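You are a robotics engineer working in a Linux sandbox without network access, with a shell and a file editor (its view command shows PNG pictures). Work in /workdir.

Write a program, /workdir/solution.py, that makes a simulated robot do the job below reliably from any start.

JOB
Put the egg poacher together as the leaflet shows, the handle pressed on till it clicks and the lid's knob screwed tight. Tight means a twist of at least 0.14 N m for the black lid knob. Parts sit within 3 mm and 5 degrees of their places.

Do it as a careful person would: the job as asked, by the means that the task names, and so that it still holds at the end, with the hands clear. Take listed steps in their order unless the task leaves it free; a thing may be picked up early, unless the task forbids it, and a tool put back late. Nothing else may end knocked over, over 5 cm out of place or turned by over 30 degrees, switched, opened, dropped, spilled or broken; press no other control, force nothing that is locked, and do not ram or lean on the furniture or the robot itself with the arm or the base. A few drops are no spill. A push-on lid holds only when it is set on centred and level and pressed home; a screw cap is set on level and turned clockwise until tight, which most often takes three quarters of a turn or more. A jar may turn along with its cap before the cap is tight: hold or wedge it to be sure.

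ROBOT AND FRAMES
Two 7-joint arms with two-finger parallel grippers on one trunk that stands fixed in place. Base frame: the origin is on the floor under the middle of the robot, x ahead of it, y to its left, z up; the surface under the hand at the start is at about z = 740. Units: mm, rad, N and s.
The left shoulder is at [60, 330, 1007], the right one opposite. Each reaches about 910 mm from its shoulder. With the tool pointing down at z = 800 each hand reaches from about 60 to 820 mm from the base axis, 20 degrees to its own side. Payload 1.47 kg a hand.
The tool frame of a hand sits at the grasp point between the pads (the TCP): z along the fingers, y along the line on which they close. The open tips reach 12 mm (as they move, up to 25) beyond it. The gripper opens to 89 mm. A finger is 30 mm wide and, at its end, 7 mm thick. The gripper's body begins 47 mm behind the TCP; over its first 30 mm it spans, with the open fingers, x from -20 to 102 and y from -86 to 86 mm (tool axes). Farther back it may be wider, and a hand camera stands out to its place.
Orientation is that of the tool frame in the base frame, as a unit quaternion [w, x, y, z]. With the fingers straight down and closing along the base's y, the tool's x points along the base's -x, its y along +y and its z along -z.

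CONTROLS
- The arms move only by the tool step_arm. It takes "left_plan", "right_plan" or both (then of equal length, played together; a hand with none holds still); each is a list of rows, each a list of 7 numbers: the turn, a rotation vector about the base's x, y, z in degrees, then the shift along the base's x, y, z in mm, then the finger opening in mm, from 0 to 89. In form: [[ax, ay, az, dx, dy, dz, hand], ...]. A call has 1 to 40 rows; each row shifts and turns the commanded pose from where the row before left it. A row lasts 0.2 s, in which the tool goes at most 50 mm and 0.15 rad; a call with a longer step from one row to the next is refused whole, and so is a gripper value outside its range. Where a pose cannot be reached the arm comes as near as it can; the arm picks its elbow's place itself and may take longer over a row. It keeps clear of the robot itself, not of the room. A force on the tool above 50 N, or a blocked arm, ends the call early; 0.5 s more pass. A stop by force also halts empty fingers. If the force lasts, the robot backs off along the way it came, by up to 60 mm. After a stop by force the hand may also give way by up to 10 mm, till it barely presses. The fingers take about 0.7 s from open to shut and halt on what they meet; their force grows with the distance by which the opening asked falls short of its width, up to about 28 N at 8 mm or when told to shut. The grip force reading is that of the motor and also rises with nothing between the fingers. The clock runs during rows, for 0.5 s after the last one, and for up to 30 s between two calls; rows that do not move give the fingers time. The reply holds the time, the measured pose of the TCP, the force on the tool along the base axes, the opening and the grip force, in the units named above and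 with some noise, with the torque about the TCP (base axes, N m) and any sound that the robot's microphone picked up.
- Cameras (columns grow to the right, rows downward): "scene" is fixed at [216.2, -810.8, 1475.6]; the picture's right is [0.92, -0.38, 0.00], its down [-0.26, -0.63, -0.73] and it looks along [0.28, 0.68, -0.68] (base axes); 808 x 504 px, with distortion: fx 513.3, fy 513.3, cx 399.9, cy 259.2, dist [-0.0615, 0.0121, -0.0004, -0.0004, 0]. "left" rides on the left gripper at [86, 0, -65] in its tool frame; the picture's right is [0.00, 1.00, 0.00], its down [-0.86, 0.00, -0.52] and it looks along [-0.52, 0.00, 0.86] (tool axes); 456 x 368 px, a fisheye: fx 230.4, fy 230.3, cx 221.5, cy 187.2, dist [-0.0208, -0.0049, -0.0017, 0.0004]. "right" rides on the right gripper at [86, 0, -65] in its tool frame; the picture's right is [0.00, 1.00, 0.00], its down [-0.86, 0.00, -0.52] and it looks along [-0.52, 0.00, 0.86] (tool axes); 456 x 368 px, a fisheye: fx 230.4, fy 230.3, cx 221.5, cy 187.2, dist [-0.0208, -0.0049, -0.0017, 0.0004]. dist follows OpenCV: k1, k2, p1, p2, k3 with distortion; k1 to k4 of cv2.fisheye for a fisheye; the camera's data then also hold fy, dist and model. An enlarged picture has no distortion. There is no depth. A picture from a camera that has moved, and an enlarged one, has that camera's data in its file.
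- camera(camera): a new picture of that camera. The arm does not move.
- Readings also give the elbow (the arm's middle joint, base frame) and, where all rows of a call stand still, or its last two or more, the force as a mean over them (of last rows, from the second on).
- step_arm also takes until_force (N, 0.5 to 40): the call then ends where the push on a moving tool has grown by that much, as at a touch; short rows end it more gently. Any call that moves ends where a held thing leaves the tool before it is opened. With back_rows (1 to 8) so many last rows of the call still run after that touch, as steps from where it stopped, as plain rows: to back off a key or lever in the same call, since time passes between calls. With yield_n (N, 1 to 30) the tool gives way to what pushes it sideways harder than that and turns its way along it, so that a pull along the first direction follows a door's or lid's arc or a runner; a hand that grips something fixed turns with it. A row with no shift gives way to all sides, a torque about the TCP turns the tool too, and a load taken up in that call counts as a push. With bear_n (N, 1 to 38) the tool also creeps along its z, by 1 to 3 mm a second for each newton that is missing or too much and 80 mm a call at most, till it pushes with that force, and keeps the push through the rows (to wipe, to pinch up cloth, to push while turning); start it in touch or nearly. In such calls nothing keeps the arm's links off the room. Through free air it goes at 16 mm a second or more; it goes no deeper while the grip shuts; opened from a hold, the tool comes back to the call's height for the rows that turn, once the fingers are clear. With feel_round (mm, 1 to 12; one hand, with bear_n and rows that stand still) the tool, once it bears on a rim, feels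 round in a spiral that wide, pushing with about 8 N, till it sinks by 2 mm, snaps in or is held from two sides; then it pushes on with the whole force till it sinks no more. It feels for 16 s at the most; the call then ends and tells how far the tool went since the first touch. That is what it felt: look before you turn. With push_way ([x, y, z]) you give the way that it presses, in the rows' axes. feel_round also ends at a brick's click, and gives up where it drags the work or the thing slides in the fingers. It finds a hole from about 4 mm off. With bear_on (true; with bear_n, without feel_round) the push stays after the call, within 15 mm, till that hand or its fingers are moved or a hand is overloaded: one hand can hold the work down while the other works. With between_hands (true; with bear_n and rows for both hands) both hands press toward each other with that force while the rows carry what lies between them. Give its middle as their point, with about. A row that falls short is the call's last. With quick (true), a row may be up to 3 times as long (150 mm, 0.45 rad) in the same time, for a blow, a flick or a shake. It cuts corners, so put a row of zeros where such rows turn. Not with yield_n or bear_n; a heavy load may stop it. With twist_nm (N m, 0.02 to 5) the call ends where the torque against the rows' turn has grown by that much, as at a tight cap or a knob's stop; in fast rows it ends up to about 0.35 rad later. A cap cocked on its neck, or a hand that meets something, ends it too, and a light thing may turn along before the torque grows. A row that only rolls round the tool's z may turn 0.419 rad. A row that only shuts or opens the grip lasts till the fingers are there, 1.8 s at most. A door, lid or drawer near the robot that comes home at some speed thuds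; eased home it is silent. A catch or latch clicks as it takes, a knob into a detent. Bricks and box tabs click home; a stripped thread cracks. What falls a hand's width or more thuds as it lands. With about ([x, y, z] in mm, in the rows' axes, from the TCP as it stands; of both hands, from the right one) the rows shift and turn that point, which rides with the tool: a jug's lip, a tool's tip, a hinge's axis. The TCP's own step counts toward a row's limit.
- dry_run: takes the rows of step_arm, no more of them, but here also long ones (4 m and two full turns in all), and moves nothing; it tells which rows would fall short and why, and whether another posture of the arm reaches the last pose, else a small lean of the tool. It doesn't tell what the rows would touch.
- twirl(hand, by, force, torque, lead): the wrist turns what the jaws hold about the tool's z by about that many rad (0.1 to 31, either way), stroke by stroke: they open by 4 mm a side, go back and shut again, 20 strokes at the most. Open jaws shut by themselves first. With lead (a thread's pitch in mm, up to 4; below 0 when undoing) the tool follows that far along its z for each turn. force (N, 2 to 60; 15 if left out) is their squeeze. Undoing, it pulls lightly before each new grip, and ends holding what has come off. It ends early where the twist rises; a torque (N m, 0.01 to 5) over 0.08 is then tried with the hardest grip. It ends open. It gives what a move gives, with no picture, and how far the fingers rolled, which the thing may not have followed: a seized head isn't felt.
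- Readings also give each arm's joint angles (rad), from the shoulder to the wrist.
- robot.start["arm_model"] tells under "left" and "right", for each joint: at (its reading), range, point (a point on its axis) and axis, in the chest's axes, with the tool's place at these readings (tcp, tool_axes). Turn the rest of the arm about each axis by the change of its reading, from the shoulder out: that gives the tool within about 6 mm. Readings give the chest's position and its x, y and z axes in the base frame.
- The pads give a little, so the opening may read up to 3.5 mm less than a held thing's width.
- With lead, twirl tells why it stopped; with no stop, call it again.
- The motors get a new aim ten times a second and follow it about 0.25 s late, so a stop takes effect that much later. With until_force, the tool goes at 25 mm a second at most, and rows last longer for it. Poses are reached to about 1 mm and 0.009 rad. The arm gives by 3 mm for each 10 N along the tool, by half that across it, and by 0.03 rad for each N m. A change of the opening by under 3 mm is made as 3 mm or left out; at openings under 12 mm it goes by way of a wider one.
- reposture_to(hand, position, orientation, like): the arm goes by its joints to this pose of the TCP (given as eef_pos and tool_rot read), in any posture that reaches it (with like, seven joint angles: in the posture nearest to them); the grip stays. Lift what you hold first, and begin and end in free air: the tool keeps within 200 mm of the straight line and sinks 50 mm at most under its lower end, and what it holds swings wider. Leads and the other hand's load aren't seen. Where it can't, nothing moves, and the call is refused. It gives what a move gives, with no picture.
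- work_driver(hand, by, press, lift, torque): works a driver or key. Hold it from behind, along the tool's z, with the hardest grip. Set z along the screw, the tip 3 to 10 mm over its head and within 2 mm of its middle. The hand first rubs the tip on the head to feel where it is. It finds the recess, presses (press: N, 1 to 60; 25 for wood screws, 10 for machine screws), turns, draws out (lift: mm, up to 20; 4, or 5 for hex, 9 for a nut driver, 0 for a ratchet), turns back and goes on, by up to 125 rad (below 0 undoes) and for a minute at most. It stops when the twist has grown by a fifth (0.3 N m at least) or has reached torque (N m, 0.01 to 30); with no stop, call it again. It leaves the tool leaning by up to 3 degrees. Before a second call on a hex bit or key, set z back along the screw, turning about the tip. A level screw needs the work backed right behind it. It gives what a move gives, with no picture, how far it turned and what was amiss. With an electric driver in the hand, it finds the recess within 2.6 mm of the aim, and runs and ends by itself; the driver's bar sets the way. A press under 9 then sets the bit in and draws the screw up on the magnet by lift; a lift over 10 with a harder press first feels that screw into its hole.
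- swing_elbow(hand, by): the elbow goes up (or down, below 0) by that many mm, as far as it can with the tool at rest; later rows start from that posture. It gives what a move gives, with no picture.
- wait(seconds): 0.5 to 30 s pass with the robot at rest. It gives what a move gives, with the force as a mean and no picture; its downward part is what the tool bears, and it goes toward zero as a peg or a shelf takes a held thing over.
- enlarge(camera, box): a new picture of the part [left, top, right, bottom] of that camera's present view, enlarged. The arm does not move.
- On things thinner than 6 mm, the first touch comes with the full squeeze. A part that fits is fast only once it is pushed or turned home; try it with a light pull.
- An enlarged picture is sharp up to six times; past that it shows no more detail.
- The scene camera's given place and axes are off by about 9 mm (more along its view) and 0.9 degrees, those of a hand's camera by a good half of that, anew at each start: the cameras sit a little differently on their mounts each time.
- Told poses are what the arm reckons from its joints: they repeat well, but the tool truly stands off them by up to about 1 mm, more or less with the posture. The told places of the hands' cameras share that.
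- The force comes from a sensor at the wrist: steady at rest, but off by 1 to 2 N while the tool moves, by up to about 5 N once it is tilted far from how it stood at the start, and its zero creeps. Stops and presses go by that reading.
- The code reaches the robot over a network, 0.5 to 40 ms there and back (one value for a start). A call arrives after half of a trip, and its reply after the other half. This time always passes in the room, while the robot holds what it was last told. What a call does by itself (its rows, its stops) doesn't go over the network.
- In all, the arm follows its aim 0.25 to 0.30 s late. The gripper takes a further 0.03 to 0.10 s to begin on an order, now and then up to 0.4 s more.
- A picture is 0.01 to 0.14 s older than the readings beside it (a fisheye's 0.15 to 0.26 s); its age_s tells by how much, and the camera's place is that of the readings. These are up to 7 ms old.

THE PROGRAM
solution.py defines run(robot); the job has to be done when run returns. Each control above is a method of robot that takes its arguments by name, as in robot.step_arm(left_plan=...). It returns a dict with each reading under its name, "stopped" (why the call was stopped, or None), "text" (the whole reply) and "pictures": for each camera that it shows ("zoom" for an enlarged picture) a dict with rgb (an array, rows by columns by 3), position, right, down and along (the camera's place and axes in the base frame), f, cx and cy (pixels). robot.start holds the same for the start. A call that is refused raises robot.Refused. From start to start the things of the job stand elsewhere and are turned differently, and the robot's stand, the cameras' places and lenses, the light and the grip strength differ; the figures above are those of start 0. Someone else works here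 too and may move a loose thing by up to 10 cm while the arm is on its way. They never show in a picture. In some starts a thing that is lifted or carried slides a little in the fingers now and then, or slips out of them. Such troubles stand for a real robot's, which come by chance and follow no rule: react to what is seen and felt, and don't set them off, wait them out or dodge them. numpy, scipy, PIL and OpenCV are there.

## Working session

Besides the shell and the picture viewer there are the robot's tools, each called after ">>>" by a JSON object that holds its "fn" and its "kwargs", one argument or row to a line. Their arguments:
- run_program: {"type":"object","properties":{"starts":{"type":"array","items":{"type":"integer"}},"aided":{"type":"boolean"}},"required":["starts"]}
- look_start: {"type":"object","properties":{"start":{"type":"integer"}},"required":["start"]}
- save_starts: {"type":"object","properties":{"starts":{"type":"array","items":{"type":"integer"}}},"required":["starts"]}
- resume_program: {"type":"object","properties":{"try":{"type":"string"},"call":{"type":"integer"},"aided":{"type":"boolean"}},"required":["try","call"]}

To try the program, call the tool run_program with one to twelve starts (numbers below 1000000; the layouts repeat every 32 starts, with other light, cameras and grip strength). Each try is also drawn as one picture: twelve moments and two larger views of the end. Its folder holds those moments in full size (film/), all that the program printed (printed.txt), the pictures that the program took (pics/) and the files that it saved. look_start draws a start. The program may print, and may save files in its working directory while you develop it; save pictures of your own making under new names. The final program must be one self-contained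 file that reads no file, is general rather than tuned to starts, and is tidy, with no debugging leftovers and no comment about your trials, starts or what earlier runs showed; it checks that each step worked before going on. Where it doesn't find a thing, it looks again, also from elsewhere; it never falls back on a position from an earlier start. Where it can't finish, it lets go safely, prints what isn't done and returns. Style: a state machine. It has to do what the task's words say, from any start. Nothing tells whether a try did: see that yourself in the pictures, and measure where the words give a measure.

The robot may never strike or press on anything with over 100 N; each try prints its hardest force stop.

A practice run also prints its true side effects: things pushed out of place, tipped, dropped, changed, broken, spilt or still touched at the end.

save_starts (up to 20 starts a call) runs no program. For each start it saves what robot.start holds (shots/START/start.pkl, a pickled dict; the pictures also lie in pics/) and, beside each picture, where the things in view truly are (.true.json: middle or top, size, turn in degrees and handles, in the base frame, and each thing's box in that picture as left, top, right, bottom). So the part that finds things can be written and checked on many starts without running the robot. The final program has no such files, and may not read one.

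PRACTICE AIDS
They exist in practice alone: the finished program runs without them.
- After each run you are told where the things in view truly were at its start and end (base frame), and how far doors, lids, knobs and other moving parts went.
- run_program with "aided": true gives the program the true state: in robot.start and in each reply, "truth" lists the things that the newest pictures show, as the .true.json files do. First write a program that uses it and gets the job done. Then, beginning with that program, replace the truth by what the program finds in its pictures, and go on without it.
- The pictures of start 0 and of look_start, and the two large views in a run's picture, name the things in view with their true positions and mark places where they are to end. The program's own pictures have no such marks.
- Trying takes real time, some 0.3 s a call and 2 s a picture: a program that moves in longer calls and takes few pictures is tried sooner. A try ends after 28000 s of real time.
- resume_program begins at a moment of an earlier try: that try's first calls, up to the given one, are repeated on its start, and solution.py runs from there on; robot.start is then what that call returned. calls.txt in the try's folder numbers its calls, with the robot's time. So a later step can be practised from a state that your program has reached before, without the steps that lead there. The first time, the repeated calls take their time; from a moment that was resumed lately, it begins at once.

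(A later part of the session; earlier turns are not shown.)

```bash
cd /workdir; cat src/e_motion.py src/f_eyes.py src/g_plan.py
```

```text
# --------------------------------------------------------------------------------- travel

LOWEST_TRAVEL = TABLE_Z + 62


class Motion:
    """Takes one hand at a time over the table, clear of what stands on it."""

    def __init__(self, scene, hands):
        self.scene, self.hands = scene, hands

    def body(self, hand, tool):
        """Points on the hand and its load, with the tool at this pose."""
        points = gripper_points(round(hand.opening))
        if hand.load:
            points = np.vstack([points, Part(hand.load.kind, hand.held).points[::3]])
        return apply(tool, points)

    def room(self, hand, tool):
        points = self.body(hand, tool)
        parts = self.scene.assembly() + self.scene.others(hand.load)
        return min(self.scene.clearance(points, parts), points[:, 2].min() - LOWEST_TRAVEL + 25)

    def lifted(self, hand, tool, height):
        return hand.within_reach(shifted(tool, z=max(0, height - self.body(hand, tool)[:, 2].min())))

    def cross(self, hand, goal):
        """Goes up, across and down, as low as is safe; by way of a nearer point if need be."""
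        best = -np.inf, None
        for drawn_in, rise in product((0, 90, 180), (0, 25, 70, 100)):
            route = [self.lifted(hand, end, LOWEST_TRAVEL + rise) for end in (hand.pose, goal)]
            if drawn_in:
                route[1:1] = [shifted(end, x=-min(drawn_in, max(0, end[0, 3] - 480))) for end in route]
            across = hand.path(route, 30)[len(hand.path(route[:1], 30)):]
            room = min(self.room(hand, tool) for tool in across)
            if room > best[0] + 2:
                best = room, route
            if room > 18:
                break
        if best[0] < min(0, self.room(hand, best[1][0]) - 2):
            raise Trouble(f"no free way for the {hand.name} hand")
        hand.move(*best[1], goal)

    def park(self, hand):
        if apart(hand.pose, hand.home)[0] > 5:
            self.cross(hand, hand.home)
        if hand.wound_up:
            hand.unwind()

    def travel(self, hand, goal):
        for other in self.hands:
            if other is not hand:
                self.park(other)
        if hand.wound_up and not hand.load:
            self.park(hand)
        self.cross(hand, goal)


# --------------------------------------------------------------------------------- seeing

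FAIR_FIT, GOOD_FIT, CLEAR_FIT = 0.45, 0.55, 0.68      # shares of an outline that must be matched
SLIDES = (      # ranges in the tool frame: a part sinks, swings about the pads or spins between them
    (1, 0, 11, 0, 0, 0), (1.5, 0, 1, 0, 14, 0), (1.5, 0, 1, 0, 0, 14))


def over_pan(kind):
    """A part's solids as they show over the pan, where only the lid's rim has green behind it."""
    return LID.solids[:1] if kind is LID else on_any_ground(kind.solids)


def accept(part, fit, least=FAIR_FIT):
    part.doubtful = fit.quality < least
    if part.doubtful:
        raise Trouble(f"the {part.kind.name} is not where it was expected")
    part.pose = fit.pose


def fit_cup(view, pose, reach):
    pose = fit_standing([view], CUP.solids[:-1], pose, reach).pose
    return fit_standing([view], CUP.solids, find_tab(view, pose), 0, 3)


class Eyes:
    """Finds and measures things with the hands' cameras.

    Each arm has small errors of its own, so the hand that will act is the one that measures.
    """

    def __init__(self, scene, hands, motion):
        self.scene, self.hands, self.motion = scene, hands, motion
        self.wide_views = []
        self.surveys = 0

    # The whole table.

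    def survey(self):
        """Looks over the table with both hands, from other places each time."""
        dx, dy, dz = ((0, 0, 0), (-50, 30, -40), (20, -40, -30))[self.surveys % 3]
        self.surveys += 1
        self.wide_views = []
        for hand in self.hands:
            for x, y, z, twist in ((540, 330, 1080, -90), (620, 380, 1040, 0),
                                   (620, 100, 1040, 0), (510, 210, 1080, 75)):
                self.motion.travel(hand, hand.within_reach(hand.join(
                    [x + dx, (y + dy) * hand.side, z + dz, 0, 0, 0, twist * hand.side])))
                self.wide_views.append(hand.look())
        self.map_table()

    def map_table(self):
        scene, table = self.scene, TableMap(self.wide_views)
        scene.corners, scene.taken = table.corners, []
        leaflet = table.find_leaflet()
        if leaflet is not None:
            scene.leaflet = leaflet
        pose = table.find(PAN)
        if pose is None:
            raise Trouble("the pan is not found")
        scene.pan = Part(PAN, pose)
        for part in scene.assembly()[1:]:
            table.erase(part.points, 10)
        poses = [(kind, table.find(kind)) for kind in PARTS for _ in range(scene.missing(kind))]
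        scene.loose = [Part(kind, pose) for kind, pose in poses if pose is not None]

    def search_pan(self, kind):
        """Looks in the pan for parts of a kind that are neither on the table nor known to be seated."""
        scene, hand = self.scene, self.nearest_hand(self.scene.pan)
        self.measure_pan(hand)
        for seat in scene.seats(kind)[:kind.count]:
            if scene.lost(kind):
                part = Part(kind, seat)
                with suppress(Trouble):
                    self.measure_seated(hand, part)
                    scene.loose.append(part)

    def search_astray(self, kind):
        """Guesses where a part is that lies on or against something."""
        scene, table = self.scene, TableMap(self.wide_views)
        table.find_leaflet()
        for part in scene.assembly() + scene.loose:
            if part.kind in BLACK or kind not in BLACK:
                table.erase(apply(part.pose, PAN_HULL) if part.kind is PAN else part.points)
        pose = table.find_astray(kind)
        if pose is not None:
            scene.loose.append(Part(kind, pose, doubtful=True))

    def calibrate(self, hand):
        """Learns how the camera sits, by looking at one large part from all round."""
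        def poses(part):
            for twist, spot in ((135, (10, -25, 170)), (45, (40, 40, 180)), (0, (100, 0, 250)),
                                (-45, (30, -40, 170)), (-135, (10, 25, 170))):
                facing = bearing(part.middle - hand.shoulder) + twist * hand.side
                above = (*part.pose[:2, 3], TABLE_Z + (50 if part.kind is PAN else 0))
                yield hand.within_reach(tool_pose(above, facing) @ pose_of(-np.array(spot)))

        def effort(part):
            distance = np.linalg.norm((part.middle - hand.shoulder)[:2])
            return abs(distance - 480) + (150 if part.kind is PAN else 0)

        part = min(self.scene.of(LID) + self.scene.of(RACK) + [self.scene.pan], key=effort)
        views = []
        for pose in poses(part):
            self.motion.travel(hand, pose)
            views.append(hand.look(part.points, 18))
        if calibrate(views, part.kind, part.pose) < 0.25:
            hand.camera.mount = np.eye(4)
            raise Trouble(f"the {part.kind.name} is not where it was expected")
        hand.camera.calibrated = True

    # Single parts.

    def nearest_hand(self, part):
        return min(self.hands, key=lambda hand: np.linalg.norm(part.middle - hand.shoulder))

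    def look_down_on(self, hand, part, margin, side=None):
        """A picture of the part from above, or aslant from a side, as nearly as the hand can manage."""
        middle, size = part.middle, np.ptp(part.points, axis=0).max() / 2 + margin
        aslant = 0 if side is None else 35
        options = []
        for facing, pitch, extra in product(range(0, 360, 30), (0, 15, 30), (0, 30, 70)):
            distance = min(60 + 1.5 * size, 260) + extra + aslant
            slant = max(pitch + aslant, np.degrees(np.arctan(size / distance)) - 12)
            ray = pose_of(turn=(0, -slant, 0))[:3, 2]
            tool = tool_pose(middle, facing, pitch) @ pose_of(-EYE_IN_TOOL - distance * ray)
            turn = abs(hand.twist(tool) - hand.twist(hand.pose))
            askew = (slant - pitch) * (part.kind is CUP) if side is None else abs(wrap(facing - side)) / 15
            options.append((hand.strain(tool) + turn / 150 + pitch / 30 + extra / 30 + askew, tool))
        tool = cheapest(options, lambda tool: 0 if self.motion.room(hand, tool) > 20 else np.inf)[1]
        if tool is None:
            raise Trouble(f"the {hand.name} hand can't get over the {part.kind.name}")
        self.motion.travel(hand, tool)
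        return self.past_pan(hand.look(part.points, margin), part)

    def past_pan(self, view, part):
        """The view without the pan, if that may hide some of a loose part on the table."""
        pan = self.scene.pan
        way = heading(bearing(part.middle - pan.pose[:3, 3]))
        if part in self.scene.loose and part.on_table and (view.eye - pan.pose[:3, 3])[:2] @ way < PAN_RADIUS:
            view.hide(apply(pan.pose, PAN_HULL), 4)
        return view

    def inspect(self, hand, part):
        """Measures a part that is known only roughly."""
        view = self.look_down_on(hand, part, 15)
        if part.kind is CUP:
            fit = fit_cup(view, part.pose, 15)
        else:
            poses = [part.pose]
            if part.kind is HANDLE:
                poses.append(part.pose @ upright(2 * HANDLE_MIDDLE, yaw=180))
            fit = best_fit(fit_standing([view], part.kind.solids, pose, 14, 6) for pose in poses)
        if part.kind is HANDLE and find_slot([view], fit.pose)[2, 2] < 0:
            part.doubtful = True
            raise Trouble("the handle lies on its back")
        accept(part, fit, FAIR_FIT if part.kind in (RACK, HANDLE) else CLEAR_FIT)

    def inspect_doubtful(self, hand, part):
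        """Finds out from all sides whether a part stands, leans or has fallen over."""
        front = bearing(part.middle - hand.shoulder)
        views = [self.look_down_on(hand, part, 35, side) for side in (front - 120, front, None, front + 120)]
        part.kind, part.pose = part.kind.original or part.kind, part.pose @ part.kind.rest
        if part.kind in BLACK:
            accept(part, fit_tumbled(views, part.kind, part.pose), GOOD_FIT)
        else:
            guesses = [part.pose] + [part.pose @ leaning(part.kind, 10, way) for way in range(0, 360, 60)]
            accept(part, best_fit(fit_leaning(views, part.kind, pose) for pose in guesses), CLEAR_FIT)
        if part.kind is HANDLE:
            part.pose = find_slot(views, part.pose)
        part.kind, part.pose = resting(part.kind, part.pose)

    def look_past_load(self, hand, points=None, margin=0):
        view = hand.look(points, margin)
        if hand.load:
            view.hide(Part(hand.load.kind, hand.pose @ hand.held).points, 1.5)
        return view

    def confirm(self, hand, part):
        """Measures the part again from just above it."""
        solids = part.kind.solids if part.on_table else over_pan(part.kind)
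        turn = {CUP: 1, HANDLE: 3, RACK: 3}.get(part.kind, 0)
        view = self.past_pan(self.look_past_load(hand, part.points, 8), part)
        accept(part, fit_standing([view], solids, part.pose, 6, turn))

    def pan_solids(self):
        """What shows of the pan: its rim or the lid's, and its bracket or the handle on that."""
        rim, *handle = PAN.solids
        for part in self.scene.seated:
            if part.kind is HANDLE:
                handle = [solid.moved(part.pose, 0) for solid in HANDLE.solids]
            if part.kind is LID:
                rim = replace(LID.solids[0].moved(part.pose, 1), opaque=True)
        return [rim, *handle]

    def measure_pan(self, hand):
        pan, solids = self.scene.pan, self.pan_solids()
        view = self.look_down_on(hand, Part(replace(PAN, solids=solids), pan.pose), 15)
        accept(pan, fit_standing([view], solids, pan.pose, 12, 4))

    def confirm_pan(self, hand):
        """Measures the pan again from just above it, if enough of it shows past the load."""
        pan, view = self.scene.pan, self.look_past_load(hand)
        fit = likeliest(*(fit_standing([view], self.pan_solids(), pan.pose, reach, 0.3) for reach in (0, 5)))
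        if fit.visible > 60:
            accept(pan, fit)

    def measure_lug(self, views):
        pan = self.scene.pan
        accept(pan, fit_standing(views, PAN.solids, pan.pose, 3, 0.5, upright(LUG_RADIUS, 0, LUG_TOP)))

    def measure_load(self, hand):
        """Finds how the part lies in the fingers. It has slid if that fits the picture clearly better."""
        part = hand.load
        part.pose = hand.pose @ hand.held
        view = hand.look(part.points, 12)
        solids = part.kind.solids if part.gap([self.scene.pan]) > -20 else over_pan(part.kind)
        pads = inverse(hand.held) @ pose_of((0, 0, 15))
        spin = {CUP: 1, RACK: 1, HANDLE: 0.2}.get(part.kind, 0)
        kept = fit_outline([view], solids, part.pose, (3, 0, 0, 0, 0, 0), (3, 1.5, 1, 0.5, 2, 1.5 * spin), pads)
        slid = [fit_outline([view], solids, part.pose, ranges, (1, 1.5, 0.7 * ranges[2], 3, 8, 8 * spin), pads)
                for ranges in SLIDES if spin == 1 or not ranges[5]]
        accept(part, likeliest(kept, *slid), 0.35)
        hand.held = inverse(hand.pose) @ part.pose

    def measure_seated(self, hand, part):
        """Measures a part that lies in or on the pan."""
        view = self.look_down_on(hand, part, 15)
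        if part.kind is CUP:
            accept(part, fit_cup(view, part.pose, 5))
        elif part.kind is RACK:
            accept(self.scene.pan, fit_standing([view], self.pan_solids(), self.scene.pan.pose, 5, 1))
            accept(part, fit_standing([view], over_pan(RACK)[1:], part.pose, 5, 45))
        elif part.kind is LID:
            accept(part, fit_standing([view], over_pan(LID), part.pose, 12), CLEAR_FIT)
        else:
            accept(part, fit_standing([view], part.kind.solids, part.pose, 5), CLEAR_FIT)


# ------------------------------------------------------------------------------- planning

HANDLE_SPOTS = (0, 45, 90, 135)
HANDLE_BULGES = (0, 110)        # a steeply leaning finger finds no hold where the handle tapers


def cheapest(options, extra):
    """The best of (cost, option) pairs, where extra(option) adds a cost that is slow to find."""
    best = np.inf, None
    for cost, option in sorted(options, key=lambda pair: pair[0]):
        if cost >= best[0]:
            break
        best = min(best, (cost + extra(option), option), key=lambda pair: pair[0])
    return best


def gap_between(points, others):
    return np.linalg.norm(points[:, None] - others, axis=2).min()


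@dataclass(eq=False)
class Grip:
    """A way to hold a part."""
    hand: Hand
    kind: Kind
    facing: float
    pitch: float
    along: float = 0    # from the part's origin, the way it faces
    skew: float = 0     # by which the closing fingers turn the part

    def __post_init__(self):
        kind, (c, s) = self.kind, heading(self.pitch)
        past = kind.grip_z - kind.tip_z
        height = max(kind.grip_z, kind.floor_z + past * c + 15 * abs(s))
        spot = self.along * heading(self.facing)
        self.tool = (tool_pose((*spot, height), self.facing, self.pitch)
                     @ pose_of((0, 0, past - fingertip(kind.width))))
        self.turn = upright(*spot, yaw=self.skew) @ upright(*-spot)
        self.opening = min(89, round(kind.opening + 0.9 * abs(self.skew)))

    def taking(self, pose):
        """The tool's pose for taking a part at this pose."""
        return pose @ self.turn @ self.tool


class Planner:
    """Chooses hands, grips and places that the arms reach with ease and that leave room."""

    def __init__(self, scene, hands):
        self.scene, self.hands = scene, hands

    def strain(self, hand, tool):
        return (hand.strain(tool) + hand.strain(shifted(tool, z=45))) / 2

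    def crowding(self, tool, opening, obstacles):
        points = gripper_points(opening)
        placed = apply(tool, points)
        room = min(self.scene.clearance(placed, obstacles), placed[points[:, 2] < -30, 2].min() - TABLE_Z - 10)
        return max(0, 14 - room) / 2 if room > 2 else np.inf

    def taking_costs(self, part, grips):
        options = []
        for grip in grips:
            tool = grip.taking(part.pose)
            cost = self.strain(grip.hand, tool)
            if cost < np.inf and apply(tool, gripper_points(part.kind.width))[:, 2].min() > TABLE_Z - 1:
                cost += self.crowding(tool, grip.opening, self.scene.obstacles(part))
                cost += 6 * sum(apart(tool, failed)[0] < 15 and abs(tool[:, 1] @ failed[:, 1]) > 0.9
                                for failed in self.scene.failed_grips)
                turn = abs(grip.hand.twist(tool) - grip.hand.twist(grip.hand.pose))
                cost += abs(grip.pitch) / 10 + abs(grip.skew) / 4 + 10 * abs(tool[2, 1]) + turn / 400
                options.append((cost, grip))
        return [(cost, grip) for cost, grip in options if cost < np.inf]

    def direct(self, part):
        """The cost, and the grip and seat, for taking a part to the pan in one go."""
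        kind = part.kind
        facings = (0, 180) if kind in (CUP, HANDLE) else range(0, 360, 20)
        grips = [Grip(hand, kind, facing, pitch)
                 for hand, facing, pitch in product(self.hands, facings, kind.pitches)]
        options = []
        for (cost, grip), seat in product(self.taking_costs(part, grips), self.scene.seats(kind)):
            hand, tool = grip.hand, seat @ grip.tool
            turn = abs(hand.twist(tool) - hand.twist(grip.taking(part.pose)))
            tab_hard_to_see = kind is CUP and grip.facing == 0
            cost += self.strain(hand, tool) + abs(grip.pitch) / 8 + turn / 400 + tab_hard_to_see
            options.append((cost, (grip, seat)))
        return cheapest(options, lambda way: self.crowding(
            way[1] @ way[0].tool, way[0].opening, self.scene.others(part)))

    def free_places(self, part, tipped, berth):
        """Poses on the bare table, a berth away from the pan; those that suit both arms first."""
        scene = self.scene
        others = scene.others(part) + scene.taken
        pan = scene.assembly() + [scene.handle_room()]
        spots = sorted(product(range(310, 700, 30), range(-480, 481, 30)),
                       key=lambda spot: np.hypot(spot[0] - 440, 0.6 * spot[1]))
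        centred = shifted(tipped, x=-apply(tipped, part.kind.middle)[0])
        for spot in spots:
            trials = [Part(part.kind, upright(*spot, TABLE_Z, yaw) @ centred) for yaw in range(0, 360, 30)]
            poses = [trial.pose for trial in trials if trial.gap(pan) > 30 + berth and trial.gap(others) > 30
                     and scene.inside_table(trial.points).min() > 25 and scene.clearance(trial.points) > 25]
            if poses:
                yield poses

    def easiest_grips(self, part, holds):
        grips = [Grip(hand, part.kind, *hold) for hold in holds for hand in self.hands]
        return sorted(self.taking_costs(part, grips), key=lambda pair: pair[0])[:8]

    def relay(self, part):
        """The cost, and the grip and place, for moving a part to where it is easy to take."""
        kind = part.kind
        pitches = [pitch for pitch in (0, 10, -10, 20, -20, 30, 40, 50) if kind is not LID or pitch <= 20]
        if HANDLE in (kind, kind.original) and kind is not ON_HEAD:
            holds = [(facing, pitch, along * heading(facing)[0], skew)
                     for facing, pitch, skew in product((0, 180), pitches, (0, 15, -15, 30, -30))
                     for along in (HANDLE_SPOTS if pitch <= 20 else HANDLE_BULGES)]
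        elif kind.tipping:
            holds = [(facing, pitch, 7 * np.sign(pitch), skew) for facing, pitch, skew
                     in product((0, 180), pitches, range(-45, 46, 15))]
        else:
            holds = product(range(0, 360, 15), pitches)
        return self.best_place(part, self.easiest_grips(part, holds))

    def righting_grips(self, part):
        return self.easiest_grips(part, [(180 * (pitch < 0), pitch, 7 * np.sign(pitch), skew)
                                         for pitch, skew in product(part.kind.pitches, (0, 15, -15))])

    def rescue(self, part):
        """The grip and place for a part that leans or has fallen over, or None."""
        kind, way = part.kind, None
        if kind is CUP and self.scene.in_pan(part) and tilt_of(part.pose) > 8:
            return self.as_it_leans(part, (90, 270), grip=(31, 0, CUP_FLANGE), width=9, opening=19)
        if part.lies_flat:
            way = self.best_place(part, self.righting_grips(part), leaning(kind, kind.tipping, 0))[1]
        way = way or self.relay(part)[1]
        if way is None and (kind.original or kind) in (CUP, KNOB):
            return self.as_it_leans(part, (0, 180))
        return way

    def as_it_leans(self, part, facings, **hold):
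        """The grip and place for moving a round part, without turning it up, to where it can settle."""
        kind, pose = part.kind.original or part.kind, part.pose @ part.kind.rest
        part.kind = kind.fallen(np.degrees(np.arccos(pose[2, 2])), spin=-bearing(pose[2, :2]), **hold)
        part.pose = pose @ inverse(part.kind.rest)
        return self.best_place(part, self.easiest_grips(part, product(facings, (0, 15, 30))))[1]

    def next_cost(self, part, pose):
        """How hard the part will be to take again once it is put down at this pose."""
        was = part.kind, part.pose
        part.kind, part.pose = resting(part.kind, pose)
        if not part.lies_flat:
            cost = 0
        elif part.kind.tipping:
            cost = min([cost - 4 for cost, _ in self.righting_grips(part)], default=np.inf)
        else:
            cost = self.direct(part)[0]
        part.kind, part.pose = was
        return np.clip(cost - 3, 0, 50)

    def best_place(self, part, takes, tipped=np.eye(4), berth=0):
        """The cost, and the grip and place, for setting a part down with one of these grips."""
        obstacles = self.scene.others(part) + self.scene.assembly()

        def afterwards(way):
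            grip, pose = way
            cost = self.crowding(pose @ grip.tool, grip.opening, obstacles)
            return cost + self.next_cost(part, pose) if cost < np.inf else cost

        best = np.inf, None
        for rank, poses in zip(range(40), self.free_places(part, tipped, berth)):
            if not takes or best[0] < takes[0][0] + 0.5 + rank / 10:
                break
            options = [(cost + self.strain(grip.hand, pose @ grip.tool)
                        + abs(grip.hand.twist(pose @ grip.tool)) / 400, (grip, pose))
                       for cost, grip in takes for pose in poses]
            options = sorted([option for option in options if option[0] < best[0]], key=lambda pair: pair[0])
            best = min(best, cheapest(options[:4], afterwards), key=lambda pair: pair[0])
        return best

    def escape(self, part):
        """The shortest level shift that takes the part from under what overhangs it."""
        scene = self.scene
        if part.lies_flat:
            for distance in range(0, 130, 5):
                trials = [Part(part.kind, shifted(part.pose, *distance * heading(way)))
                          for way in range(0, 360, 20)]
                best = max(trials, key=lambda trial: min(trial.gap(scene.assembly()),
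                                                         trial.gap(scene.others(part)) + 6))
                if best.gap(scene.assembly()) > 4:
                    return best.pose[:3, 3] - part.pose[:3, 3]
        return np.zeros(3)

    def press_poses(self):
        """Two hands with their poses: one holds the pan down, one presses on the handle's head."""
        pan = self.scene.pan.pose

        def options(hand, spots):
            for (rank, spot), facing, pitch in product(enumerate(spots), range(0, 360, 30), (0, 12, -12)):
                tool = (tool_pose(apply(pan, spot), yaw_of(pan) + facing, pitch)
                        @ pose_of((15 * np.sign(pitch), 0, -fingertip(0))))
                cost = self.strain(hand, tool) + abs(pitch) / 5 + abs(hand.twist(tool)) / 300 + 0.7 * bool(rank)
                if cost < np.inf:
                    yield cost + self.crowding(tool, 0, self.scene.loose), hand, tool

        def nearness(pair):
            grippers = gap_between(*(apply(tool, gripper_points(0)[::2]) for _, tool in pair))
            arms = gap_between(*(np.linspace(hand.shoulder, hand.shoulder + hand.to_wrist(tool), 30)[:, :2]
                                 for hand, tool in pair))
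            if grippers < 40 or arms < 90:
                return np.inf
            return max(0, 110 - grippers) / 10 + max(0, 160 - arms) / 10

        floor = [(-55, 0, PAN_FLOOR), (-35, 40, PAN_FLOOR), (-35, -40, PAN_FLOOR)]
        head = [(LUG_RADIUS, 0, BRACKET_TOP + HANDLE_TOP)]
        pairs = [(hold[0] + press[0], (hold[1:], press[1:]))
                 for holder, presser in (self.hands, self.hands[::-1])
                 for hold, press in product(options(holder, floor), options(presser, head))]
        pair = cheapest(pairs, nearness)[1]
        if pair is None:
            raise Trouble("the hands can't both reach the pan")
        return pair
```

```bash
cd /workdir; cat src/h_job.py
```

```text
# ------------------------------------------------------------------------------- handling

EASY = 7                # a plan that costs more than this is replaced by a relay, if there is one
FARTHEST_MOVE = 100     # by which someone else may have moved the pan


def search_pattern(step, rings):
    """Offsets on a grid, from the middle outward."""
    grid = [np.array(cell) * step for cell in product(range(-rings, rings + 1), repeat=2)]
    return sorted((cell for cell in grid if np.hypot(*cell) < (rings + 0.3) * step), key=np.linalg.norm)


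class Handling:
    """Takes parts, carries them and puts them down."""

    def __init__(self, scene, motion, eyes, planner):
        self.scene, self.motion, self.eyes, self.planner = scene, motion, eyes, planner

    def take(self, part, grip):
        hand, kind = grip.hand, part.kind
        hover = max(part.top + 14, LOWEST_TRAVEL) - part.pose[2, 3] - kind.tip_z
        hand.grip(grip.opening)
        self.motion.travel(hand, shifted(grip.taking(part.pose), z=hover))
        self.eyes.confirm(hand, part)
        tool = grip.taking(part.pose)
        hand.move(shifted(tool, z=hover))
        blocked = hand.lower(tool) and hand.pose[2, 3] > tool[2, 3] + (8 if kind.original else 2)
        if not blocked:
            hand.grip(kind.width - 6)
        if blocked or not hand.holds(kind.width):
            self.scene.failed_grips.append(tool)
            part.doubtful = True
            raise Trouble(f"the fingers did not get hold of the {kind.name}")
        hand.load, hand.held = part, inverse(hand.pose) @ part.pose @ grip.turn
        hand.held[1, 3] = inverse(grip.tool)[1, 3]
        escape = self.planner.escape(part)
        if escape.any():
            hand.rise(2)
            if hand.follow(hand.path([shifted(hand.pose, *escape)], 4), until_force=5):
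                raise Trouble(f"the {kind.name} is stuck")
        hand.move(hand.within_reach(shifted(hand.pose, z=max(30, LOWEST_TRAVEL - part.pose[2, 3]))), speed=15)
        if not kind.tipping:
            self.eyes.measure_load(hand)

    def carry(self, hand, goal, height):
        """Brings the load over its goal."""
        self.motion.travel(hand, hand.within_reach(shifted(goal, z=height) @ inverse(hand.held)))

    def lower_load(self, hand, goal):
        """Lowers the load by touch. Gives the height over its goal at which it came to rest."""
        tool = goal @ inverse(hand.held)
        hand.move(shifted(tool, z=hand.pose[2, 3] - tool[2, 3]))
        if not hand.lower(tool, beyond=8):
            raise Trouble(f"there is nothing under the {hand.load.kind.name}")
        return (hand.pose @ hand.held)[2, 3] - goal[2, 3]

    def let_go(self, hand, pose):
        part = hand.load
        hand.rise(0.5)
        hand.grip(min(84, part.kind.opening))
        hand.load, part.pose = None, pose
        hand.rise(max(15, part.top + 15 - hand.lowest()))

    def set_down(self, hand, place):
        self.carry(hand, place, LOWEST_TRAVEL - TABLE_Z)
        with suppress(Trouble):
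            self.eyes.measure_load(hand)
        if self.lower_load(hand, place) > 15:
            self.scene.taken.append(Part(hand.load.kind, place))
            raise Trouble(f"something is under the {hand.load.kind.name}")
        self.let_go(hand, place)

    def relay(self, part, way):
        grip, place = way
        self.take(part, grip)
        self.set_down(grip.hand, place)

    def empty(self, hand):
        """Frees the hand after a step has gone wrong. What it still holds goes on the table."""
        part = hand.load
        if part:
            hand.rise(20)
        if part and hand.holds(part.kind.width):
            grip = Grip(hand, part.kind, 0, 0)
            grip.tool = inverse(hand.held)
            way = (self.planner.best_place(part, [(0, grip)], berth=FARTHEST_MOVE)[1]
                   or self.planner.best_place(part, [(0, grip)])[1])
            if way is None:
                raise Trouble(f"there is no free place for the {part.kind.name}")
            self.set_down(hand, way[1])
        hand.load = None
        hand.grip(min(89, round(hand.opening) + 15))

    def fetch(self, part):
        """Takes a part for seating, after a relay if need be. Gives the hand and the seat in the pan's frame."""
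        planner, eyes = self.planner, self.eyes
        if part.on_table:
            eyes.inspect(eyes.nearest_hand(part), part)
        cost, way = planner.direct(part)
        if cost > EASY:
            relay_cost, relay = planner.relay(part)
            if relay_cost < cost:
                self.relay(part, relay)
                eyes.inspect(relay[0].hand, part)
                cost, way = planner.direct(part)
        if way is None:
            raise Trouble(f"the {part.kind.name} is out of reach")
        grip, seat = way
        in_pan = inverse(self.scene.pan.pose) @ seat
        if part.on_table:
            eyes.measure_pan(grip.hand)
        self.take(part, grip)
        return grip.hand, in_pan

    def lay_in(self, part):
        """Lays the rack, a cup or the lid in the pan. A cup drops the last bit, once the fingers touch the rack."""
        pan = self.scene.pan
        hand, in_pan = self.fetch(part)
        for _ in range(3):
            self.carry(hand, pan.pose @ in_pan, PAN_RIM + 18 - in_pan[2, 3])
            self.eyes.measure_load(hand)
            self.eyes.confirm_pan(hand)
            height = self.lower_load(hand, pan.pose @ in_pan)
            on_rack = hand.lowest() < pan.pose[2, 3] + RACK_SEAT + 5
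            if height < 3 or part.kind is CUP and (height < 8 or on_rack):
                return self.let_go(hand, pan.pose @ in_pan)
        raise Trouble(f"the {part.kind.name} does not come to rest at its place")

    def turn_cup(self, cup, angle):
        """Turns a cup in its hole, with the fingertips pressed lightly on its flange."""
        angle = np.clip(1.2 * angle, -40, 40)

        def turned(tool, by):
            return cup.pose @ upright(yaw=by) @ inverse(cup.pose) @ tool

        options = []
        for hand, facing, pitch in product(self.motion.hands, (0, 180), CUP.pitches):
            touch = tool_pose((0, 0, CUP_FLANGE + abs(pitch) / 4), facing, pitch) @ pose_of((0, 0, -fingertip(60)))
            strain = hand.strain(cup.pose @ touch) + hand.strain(turned(cup.pose @ touch, angle))
            options.append((strain + abs(pitch) / 2, hand, touch))
        cost, hand, touch = min(options, key=lambda option: option[0])
        if cost == np.inf:
            raise Trouble("the cup is out of reach")
        hand.grip(60)
        self.motion.travel(hand, shifted(cup.pose @ touch, z=35))
        self.eyes.confirm(hand, cup)
        tool = cup.pose @ touch
        hand.move(shifted(tool, z=35))
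        if not hand.lower(tool, beyond=4) or hand.pose[2, 3] > tool[2, 3] + 5:
            raise Trouble("the fingers did not get down on the cup's flange")
        hand.follow([turned(shifted(hand.pose, z=-1.2), by) for by in np.linspace(0, angle, 7)])
        hand.rise(35)

    def slip_over(self, hand, goal, peg, step):
        """Feels for the spot at which the load sinks over a peg that stands this high above its goal."""
        for offset in search_pattern(step, 3):
            tool = goal @ upright(*offset) @ inverse(hand.held)
            hand.settle(shifted(tool, z=peg + 3))
            hand.lower(tool, beyond=3, force=3)
            if (hand.pose @ hand.held)[2, 3] < goal[2, 3] + peg - 4:
                return
            hand.rise(3)
        raise Trouble(f"the {hand.load.kind.name} does not go on")

    def stroke(self, hand, spot, angle, step, push):
        """Grips the knob and turns it clockwise. Gives the angle turned, and whether it got tight."""
        start = hand.join([*spot, 0, 0, 0, angle / 2])
        hand.move(shifted(hand.pose, z=spot[2] - hand.pose[2, 3]), start)
        hand.settle(start)
        hand.grip(0)
        if not hand.holds(KNOB.width):
            raise Trouble("the fingers did not get hold of the knob")
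        tight = hand.play([[0, 0, -step, 0, 0, 0]] * (angle // step), bear_n=push, twist_nm=TIGHT)
        turned = angle / 2 - hand.twist(hand.pose)
        hand.grip(52)
        return turned, tight


# ------------------------------------------------------------------------------------ job

TIGHT = 0.24            # N m
LEAST_TURN = 720        # a knob that stops sooner is cocked on its stud
NEARLY_HOME = 850
RUNNING_IN, TIGHTENING = (300, 12, 6), (120, 5, 14)     # turn of a stroke, turn of a row, push
MOST_STEPS, MOST_REPEATS = 150, 5


class State(Enum):
    SURVEY = auto()
    CALIBRATE = auto()
    STAND_UP = auto()
    MAKE_ROOM = auto()
    HOOK_HANDLE = auto()
    PRESS_HANDLE = auto()
    SEAT_RACK = auto()
    SEAT_CUP = auto()
    SEAT_LID = auto()
    CHECK_SEAT = auto()
    SET_KNOB = auto()
    SCREW_KNOB = auto()
    RECOVER = auto()
    DONE = auto()


class Job:
    """The state machine. Each state does one step, checks it and names the next state."""

    def __init__(self, robot):
        readings = dict(robot.start)
        self.failures = (Trouble, robot.Refused)
        self.hands = [Hand(robot, name, readings) for name in ("left", "right")]
        self.scene = Scene()
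        self.motion = Motion(self.scene, self.hands)
        self.planner = Planner(self.scene, self.hands)
        self.eyes = Eyes(self.scene, self.hands, self.motion)
        self.handling = Handling(self.scene, self.motion, self.eyes, self.planner)
        self.knob_turn = 0
        self.knob_tight = False

    def run(self):
        state, troubles = State.SURVEY, Counter()
        for _ in range(MOST_STEPS):
            try:
                state = getattr(self, state.name.lower())()
            except self.failures as trouble:
                print(f"{state.name}: {trouble}")
                troubles[state, str(trouble)] += 1
                state = State.RECOVER
            if state is State.DONE or max(troubles.values(), default=0) > MOST_REPEATS:
                break
        self.withdraw()
        undone = [words for _, words in self.still_to_do()]
        print("Not done: " + "; ".join(undone) if undone else "The egg poacher is put together.")

    def still_to_do(self):
        missing = self.scene.missing
        clicked = not missing(HANDLE) and any(hand.heard_snap for hand in self.hands)
        return [(state, words) for state, words, due in (
            (State.HOOK_HANDLE, "the handle is not on its lug", missing(HANDLE)),
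            (State.PRESS_HANDLE, "the handle has not clicked", not clicked),
            (State.SEAT_RACK, "the rack is not in", missing(RACK)),
            (State.SEAT_CUP, f"{missing(CUP)} of the cups are not in", missing(CUP)),
            (State.SEAT_LID, "the lid is not on", missing(LID)),
            (State.SET_KNOB, "the knob is not on", missing(KNOB)),
            (State.SCREW_KNOB, "the knob is not tight", not self.knob_tight)) if due]

    def next_step(self):
        if not all(hand.camera.calibrated for hand in self.hands):
            return State.CALIBRATE
        if self.scene.doubtful():
            return State.STAND_UP
        if self.scene.missing(HANDLE) and self.in_the_way():
            return State.MAKE_ROOM
        if self.scene.unchecked():
            return State.CHECK_SEAT
        return next((state for state, _ in self.still_to_do()), State.DONE)

    def in_the_way(self):
        """The parts that would lie under the handle once it is on."""
        return [part for part in self.scene.loose
                if part.kind is not HANDLE and part.gap([self.scene.handle_room()]) < 10]

    def choose(self, kind):
        parts = self.scene.of(kind)
        if not parts:
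            raise Trouble(f"no {kind.name} is found")
        return min(parts, key=lambda part: part.middle[0])

    # The states.

    def survey(self):
        self.eyes.survey()
        kind = {State.HOOK_HANDLE: HANDLE, State.SEAT_RACK: RACK, State.SEAT_CUP: CUP,
                State.SEAT_LID: LID, State.SET_KNOB: KNOB}.get(self.next_step())
        if kind and self.scene.lost(kind):
            self.eyes.search_pan(kind)
        if kind and self.scene.lost(kind):
            self.eyes.search_astray(kind)
        return self.next_step()

    def calibrate(self):
        for hand in self.hands[::-1]:
            if not hand.camera.calibrated:
                self.eyes.calibrate(hand)
        self.eyes.map_table()
        return self.next_step()

    def stand_up(self):
        """Looks well at a doubtful part. If it leans or has fallen over, sets it upright on the table."""
        part = self.scene.doubtful()[0]
        try:
            self.eyes.inspect_doubtful(self.eyes.nearest_hand(part), part)
        finally:
            part.doubtful = False
        if part.lies_flat:
            part.pose = upright(*part.pose[:2, 3], max(TABLE_Z, part.pose[2, 3]), yaw_of(part.pose))
        if part.lies_flat and not part.kind.tipping:
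            return self.next_step()
        if part.kind is CUP and not self.scene.missing(RACK):
            seat = self.scene.nearest_seat(part)
            if apart(part.pose, seat)[0] < 6:
                part.pose = upright(*seat[:3, 3], yaw_of(part.pose))
                return State.CHECK_SEAT
        way = self.planner.rescue(part)
        if way is None:
            raise Trouble(f"the {part.kind.name} has tumbled out of reach")
        self.handling.relay(part, way)
        part.kind, part.pose = resting(part.kind, part.pose)
        part.doubtful = part.kind.tipping and part.lies_flat
        return State.STAND_UP if part.doubtful else State.SURVEY

    def make_room(self):
        part = self.in_the_way()[0]
        self.eyes.inspect(self.eyes.nearest_hand(part), part)
        way = self.planner.relay(part)[1]
        if way is None:
            raise Trouble(f"the {part.kind.name} can't be moved out of the handle's way")
        self.handling.relay(part, way)
        return self.next_step()

    def hook_handle(self):
        handle, pan = self.choose(HANDLE), self.scene.pan
        hand, in_pan = self.handling.fetch(handle)
        views = []
        for side in (-50, 50):
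            self.handling.carry(hand, pan.pose @ in_pan @ upright(y=side), 35)
            views.append(hand.look(apply(pan.pose, PAN.solids[1].points), 6))
        self.eyes.measure_lug(views)
        self.handling.carry(hand, pan.pose @ in_pan, 35)
        self.eyes.measure_load(hand)
        self.handling.slip_over(hand, pan.pose @ in_pan, LUG_TOP - BRACKET_TOP, 0.5)
        self.handling.let_go(hand, pan.pose @ in_pan)
        self.scene.seat(handle)
        return self.next_step()

    def press_handle(self):
        """One hand holds the pan down by its floor while the other presses on the handle's head."""
        self.eyes.measure_pan(self.eyes.nearest_hand(self.scene.handle_room()))
        (holder, hold), (presser, press) = self.planner.press_poses()
        for hand in self.hands:
            hand.grip(0)
        self.motion.travel(holder, shifted(hold, z=PAN_RIM + 25))
        if not holder.lower(hold, beyond=5) or holder.pose[2, 3] > hold[2, 3] + 4:
            raise Trouble("the pan's floor is not where it was expected")
        holder.play([[0] * 6] * 4, bear_n=20, bear_on=True, push_way=[0, 0, -1])
        self.motion.cross(presser, shifted(press, z=25))
        if not presser.lower(press, beyond=4):
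            raise Trouble("the handle is not on the lug")
        for push in (34, 38):
            if not presser.heard_snap:
                presser.play([[0] * 6] * 8, bear_n=push, push_way=[0, 0, -1])
        presser.rise(40)
        self.motion.park(presser)
        holder.rise(PAN_RIM + 25)
        if not presser.heard_snap:
            raise Trouble("the handle did not click")
        return self.next_step()

    def seat_rack(self):
        self.handling.lay_in(self.choose(RACK))
        return State.CHECK_SEAT

    def seat_cup(self):
        self.handling.lay_in(self.choose(CUP))
        return State.CHECK_SEAT

    def seat_lid(self):
        self.handling.lay_in(self.choose(LID))
        return State.CHECK_SEAT

    def check_seat(self):
        """Looks at a part that lies in the pan. A cup is turned right; rack and lid are laid in anew."""
        part = self.scene.unchecked()[0]
        self.eyes.measure_seated(self.nearest_now(part), part)
        seat = self.scene.nearest_seat(part)
        distance, angle = apart(part.pose, seat)[0], wrap(yaw_of(seat) - yaw_of(part.pose))
        if part.kind is CUP and distance > 6:
            raise Trouble("the cup is not in its hole")
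        if part.kind is CUP and abs(angle) > 2.5:
            self.handling.turn_cup(part, angle)
        elif part.kind is RACK and (distance > 1.8 or abs(angle) > 1.8) or part.kind is LID and distance > 4:
            self.handling.lay_in(part)
        else:
            self.scene.seat(part)
        return self.next_step()

    def set_knob(self):
        knob = self.choose(KNOB)
        hand, in_pan = self.handling.fetch(knob)
        lid, seat = self.scene.mounted(LID), self.scene.pan.pose @ in_pan
        seat[:2, 3] = lid.pose[:2, 3]
        self.handling.carry(hand, seat, 30)
        self.eyes.measure_load(hand)
        self.eyes.confirm(hand, lid)
        seat[:2, 3] = lid.pose[:2, 3]
        self.handling.slip_over(hand, seat, STUD_TOP - LID_BOSS, 0.8)
        self.handling.let_go(hand, seat)
        self.scene.seat(knob)
        return self.next_step()

    def screw_knob(self):
        """Runs the knob in with a light push, then tightens it with a push that keeps the lid from turning."""
        knob, lid = self.scene.mounted(KNOB), self.scene.mounted(LID)
        hand = self.nearest_now(knob)
        height = (knob.pose @ Grip(hand, KNOB, 0, 0).tool)[2, 3] + 1
        hand.grip(KNOB.opening)
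        self.motion.travel(hand, hand.join([*lid.pose[:2, 3], height + 35, 0, 0, 0, 90]))
        self.eyes.confirm(hand, lid)
        spot = np.array([*lid.pose[:2, 3], height])
        if hand.lower(hand.join([*spot, 0, 0, 0, 90])):
            raise Trouble("the fingers met something beside the knob")
        stopped_before = False
        for _ in range(16):
            stroke = TIGHTENING if stopped_before or self.knob_turn > NEARLY_HOME else RUNNING_IN
            turned, stopped = self.handling.stroke(hand, spot, *stroke)
            self.knob_turn += turned
            stays_tight = stopped_before and stopped and turned < 45
            if stays_tight:
                break
            stopped_before = stopped
        hand.rise(40)
        if not stays_tight or self.knob_turn < LEAST_TURN:
            raise Trouble("the knob does not run home")
        self.knob_tight = True
        return self.next_step()

    def recover(self):
        for hand in self.hands:
            self.handling.empty(hand)
        return State.STAND_UP if self.scene.doubtful() else State.SURVEY

    def nearest_now(self, part):
        return min(self.hands, key=lambda hand: np.linalg.norm(hand.pose[:3, 3] - part.middle))

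    def withdraw(self):
        """Leaves both hands empty and clear."""
        for hand in self.hands:
            with suppress(*self.failures):
                self.handling.empty(hand)
            if hand.load:
                with suppress(*self.failures):
                    hand.lower(shifted(hand.pose, z=TABLE_Z - hand.pose[2, 3]))
                with suppress(*self.failures):
                    self.handling.let_go(hand, hand.pose @ hand.held)
        for hand in self.hands:
            with suppress(*self.failures):
                self.motion.park(hand)


def run(robot):
    Job(robot).run()
```

```bash
cd /workdir; cat dev/suffix.py dev/x_wedge.py dev/x_skip.py dev/x_stop.py dev/ed.py; ls -d runs/* 2>/dev/null | tail -5; ls
```

```text
# ======================= development only: recorder =======================
import pickle as _pickle, traceback as _tb, time as _time, sys as _sys, builtins as _bi
np.set_printoptions(precision=2, suppress=True, linewidth=200)
_run = run
_NOTES = open('notes.txt', 'w'); _FITS = []
def _short(a):
    if isinstance(a, tuple) and a and isinstance(a[0], Grip):
        g, p = a; return f'{g.hand.name} f{g.facing} p{g.pitch} a{g.along} s{g.skew} -> {p[:2,3].round()} yaw {yaw_of(p):.0f}'
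    return a
def note(*a): _bi.print(f'[{len(REC.log)-1}]', *map(_short, a), file=_NOTES, flush=True)
def print(*a): _bi.print(f'[{len(REC.log)-1}]', *a); note('!!', *a)
_KEY = {'pan':'poaching pan','lid':'poacher lid','rack':'rack','handle':'handle','cup':'poaching cup','knob':'knob'}
def _truth_error(kind, pose):
    T = next((r['truth'] for _, _, r in REC.log[::-1] if r.get('pictures') and r.get('truth')), None)
    T = [t for t in T or [] if _KEY[kind.name] in t['name'] and not (kind is LID and 'knob' in t['name'])]
    if not T: return ''
    c = apply(pose, [{'pan':23.4,'handle':68.7}.get(kind.name,0),0,{'pan':32,'handle':9,'rack':16,'cup':21.6,'lid':26.7,'knob':14}[kind.name]])
    t = min(T, key=lambda t: np.linalg.norm(t['centre'] - c))
    return f"err {(c - t['centre']).round(1)}" + (f" yaw {wrap(yaw_of(pose) - t['yaw'], kind.symmetry):.1f}" if kind.symmetry else '') + (f" tilt {t['tilt']}/{tilt_of(pose):.0f}" if t['tilt'] or tilt_of(pose) > 1.5 else '')
_fit_outline = fit_outline
def fit_outline(views, solids, pose, *a, **k):
    fit = _fit_outline(views, solids, pose, *a, **k); fit.info = (views, solids, pose); return fit
_accept = accept
def accept(part, fit, *a):
    views, solids, pose = fit.info; who = _sys._getframe(1).f_code.co_name
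    d = inverse(pose) @ fit.pose
    note(f'  fit#{len(_FITS)} {who} {part.kind.name} q {fit.quality:.2f} n {fit.visible} moved {d[:3,3].round(1)} {turn_between(np.eye(4), d).round(1)}', _truth_error(part.kind, fit.pose))
    _FITS.append(dict(who=who, kind=part.kind.name, calls=[v.call for v in views], mount=views[0].camera.mount.copy(), solids=[vars(s) for s in solids], start=pose, pose=fit.pose, q=fit.quality))
    return _accept(part, fit, *a)
def _after(cls, name, f):
    g = getattr(cls, name)
    def h(self, *a, **k):
        r = g(self, *a, **k); f(self, r, *a, **k); return r
    setattr(cls, name, h)
def _from(name): return _sys._getframe(3).f_code.co_name == name
_after(Planner, 'direct', lambda s, r, p: _from('fetch') and note(f'{p.kind.name} direct {r[0]:.1f}', r[1]))
_after(Planner, 'relay', lambda s, r, p: note(f'{p.kind.name} relay {r[0]:.1f}', r[1]))
_after(Eyes, 'inspect_doubtful', lambda s, r, h, p: note('rests as', p.kind.name, ([p.kind.original] + FALLEN[p.kind.original]).index(p.kind) if p.kind.original else 0, p.pose[:3, 3].round(), round(tilt_of(p.pose)), getattr(find_slot, 'last', '')))
_after(Planner, 'rescue', lambda s, r, p: note(f'{p.kind.name} rescue w{p.kind.width}', r))
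_after(TableMap, 'find_astray', lambda s, r, k: note('astray', k.name, round(s.score, 2), None if r is None else (r[:3, 3].round(), round(tilt_of(r)), _truth_error(k, r))))
_after(Planner, 'press_poses', lambda s, r: note('press', [(h.name, round(h.twist(t)), round(tilt_of(t))) for h, t in r]))
_after(Handling, 'lower_load', lambda s, r, h, g: note(f'put at {r:.1f}'))
_after(Hand, 'lower', lambda s, r, g, **k: (_from('slip_over') or _from('turn_cup') or _from('press_handle')) and note('touch', r, (s.pose[:3, 3] - g[:3, 3]).round(1)))
_after(Hand, 'play', lambda s, r, rows, **k: 'bear_n' in k and note('bear', k['bear_n'], r, 'F', s.read('contact_force'), 'T', s.read('ft_torque'), 'z', round(s.pose[2, 3] - TABLE_Z, 1), 'tw', round(s.twist(s.pose))))
_after(Scene, 'nearest_seat', lambda s, r, p: note(p.kind.name, 'off by', np.round(apart(p.pose, r), 1)))
_view = Hand.view
def _v(self, picture):
    v = _view(self, picture); v.call = len(REC.log) - 1; return v
Hand.view = _v
_calibrate = calibrate
def calibrate(views, kind, pose):
    r = _calibrate(views, kind, pose); m = views[0].camera.mount
    note('calibrated on', kind.name, round(r, 2), m[:3,3].round(2), turn_between(np.eye(4), m).round(2)); return r
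_map = Eyes.map_table
def _m(self):
    table = _map(self); s = self.scene
    T = {t['name'] + str(np.round(t['centre'])): t for _, _, r in REC.log[-40:] if r.get('pictures') for t in r.get('truth') or []}
    note('tilted', [(t['name'], np.round(t['centre']).tolist(), t['tilt']) for t in T.values() if t.get('tilt', 0) > 3 and 'leaflet' not in t['name']])
    note('map', s.corners.round().astype(int).tolist(), 'leaflet', None if s.leaflet is None else (s.leaflet[:2,3].round(), round(yaw_of(s.leaflet))), [(p.kind.name, *p.pose[:2,3].round().astype(int).tolist()) for p in [s.pan] + s.loose])
    return table
Eyes.map_table = _m
for _s in State:
    if hasattr(Job, _s.name.lower()):
        def _wrap(f, name):
            def g(self): note('==', name); return f(self)
            return g
        setattr(Job, _s.name.lower(), _wrap(getattr(Job, _s.name.lower()), _s.name))
class _Rec:
    def __init__(s, robot):
        s._r = robot; s.start = robot.start; s.Refused = robot.Refused; s.log = [('start', {}, s._strip(robot.start))]
    def _strip(s, reply):
        d = dict(reply)
        if d.get('pictures'):
            d['pictures'] = {k: {**v, 'rgb': cv2.imencode('.png', np.ascontiguousarray(v['rgb']))[1]} for k, v in d['pictures'].items()}
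        return d
    def __getattr__(s, name):
        def call(**k):
            try: r = getattr(s._r, name)(**k)
            except s._r.Refused as e:
                s.log.append((name, k, {'refused': str(e)})); raise
            s.log.append((name, k, s._strip(r)))
            if r.get('stopped') and 'asked' not in r['stopped']: note('   stop', r['stopped'])
            if r.get('heard'): note('   heard', r['heard'])
            for key in r:
                if ('reach' in key or 'short' in key) and name != 'swing_elbow': note('   ', key, r[key])
            return r
        return call
def run(robot):
    global REC
    REC = _Rec(robot); t0 = _time.process_time()
    try: _run(REC)
    except Exception: _tb.print_exc(limit=-3); _tb.print_exc(file=_NOTES)
    finally:
        print('end; cpu', round(_time.process_time() - t0)); _pickle.dump(REC.log, open('log.pkl', 'wb')); _pickle.dump(_FITS, open('fits.pkl', 'wb')); _NOTES.close()

# development only: lets cups fall a little beside their holes
_ll = Handling.lower_load; _W = [None, _COUNT]
def _a(self, hand, goal):
    if _W[0] is None: _W[0] = np.random.default_rng(int(REC.start['pictures']['scene']['rgb'].sum()) + _SALT)
    if hand.load.kind is CUP and goal[2, 3] > TABLE_Z + 10 and _W[1] and _W[0].uniform() < 0.75:
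        _W[1] -= 1
        hand.move(shifted(hand.pose, *(_W[0].uniform(9, 24) * heading(_W[0].uniform(0, 360))))); hand.grip(86); hand.play([[0] * 6] * 3)
        raise Trouble(f'TEST {_W[1]}')
    return _ll(self, hand, goal)
Handling.lower_load = _a

# development only: leaves the handle out
_todo2 = Job.still_to_do
Job.still_to_do = lambda self: [t for t in _todo2(self) if t[0] not in (State.HOOK_HANDLE, State.PRESS_HANDLE)]
Job.in_the_way = lambda self: []

# development only: ends after a given state
_todo = Job.still_to_do
Job.still_to_do = lambda self: [t for t in _todo(self) if t[0].value <= State[_LAST].value]
def edit(path, *pairs):
    path='/workdir/'+path; s=open(path).read()
    for a,b in zip(pairs[::2],pairs[1::2]):
        assert s.count(a)==1, (s.count(a), a)
        s=s.replace(a,b)
    open(path,'w').write(s)
def between(path, start, end, new):
    path='/workdir/'+path; s=open(path).read()
    assert s.count(start)==1, (s.count(start), start)
    i=s.index(start); j=s.index(end,i+1) if end else len(s)
    open(path,'w').write(s[:i]+new+s[j:])
runs/039_start9
runs/040_start0
runs/040_start14
runs/040_start5
runs/040_start9
__pycache__
dev
pics
runs
shots
solution.py
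src
start0
```

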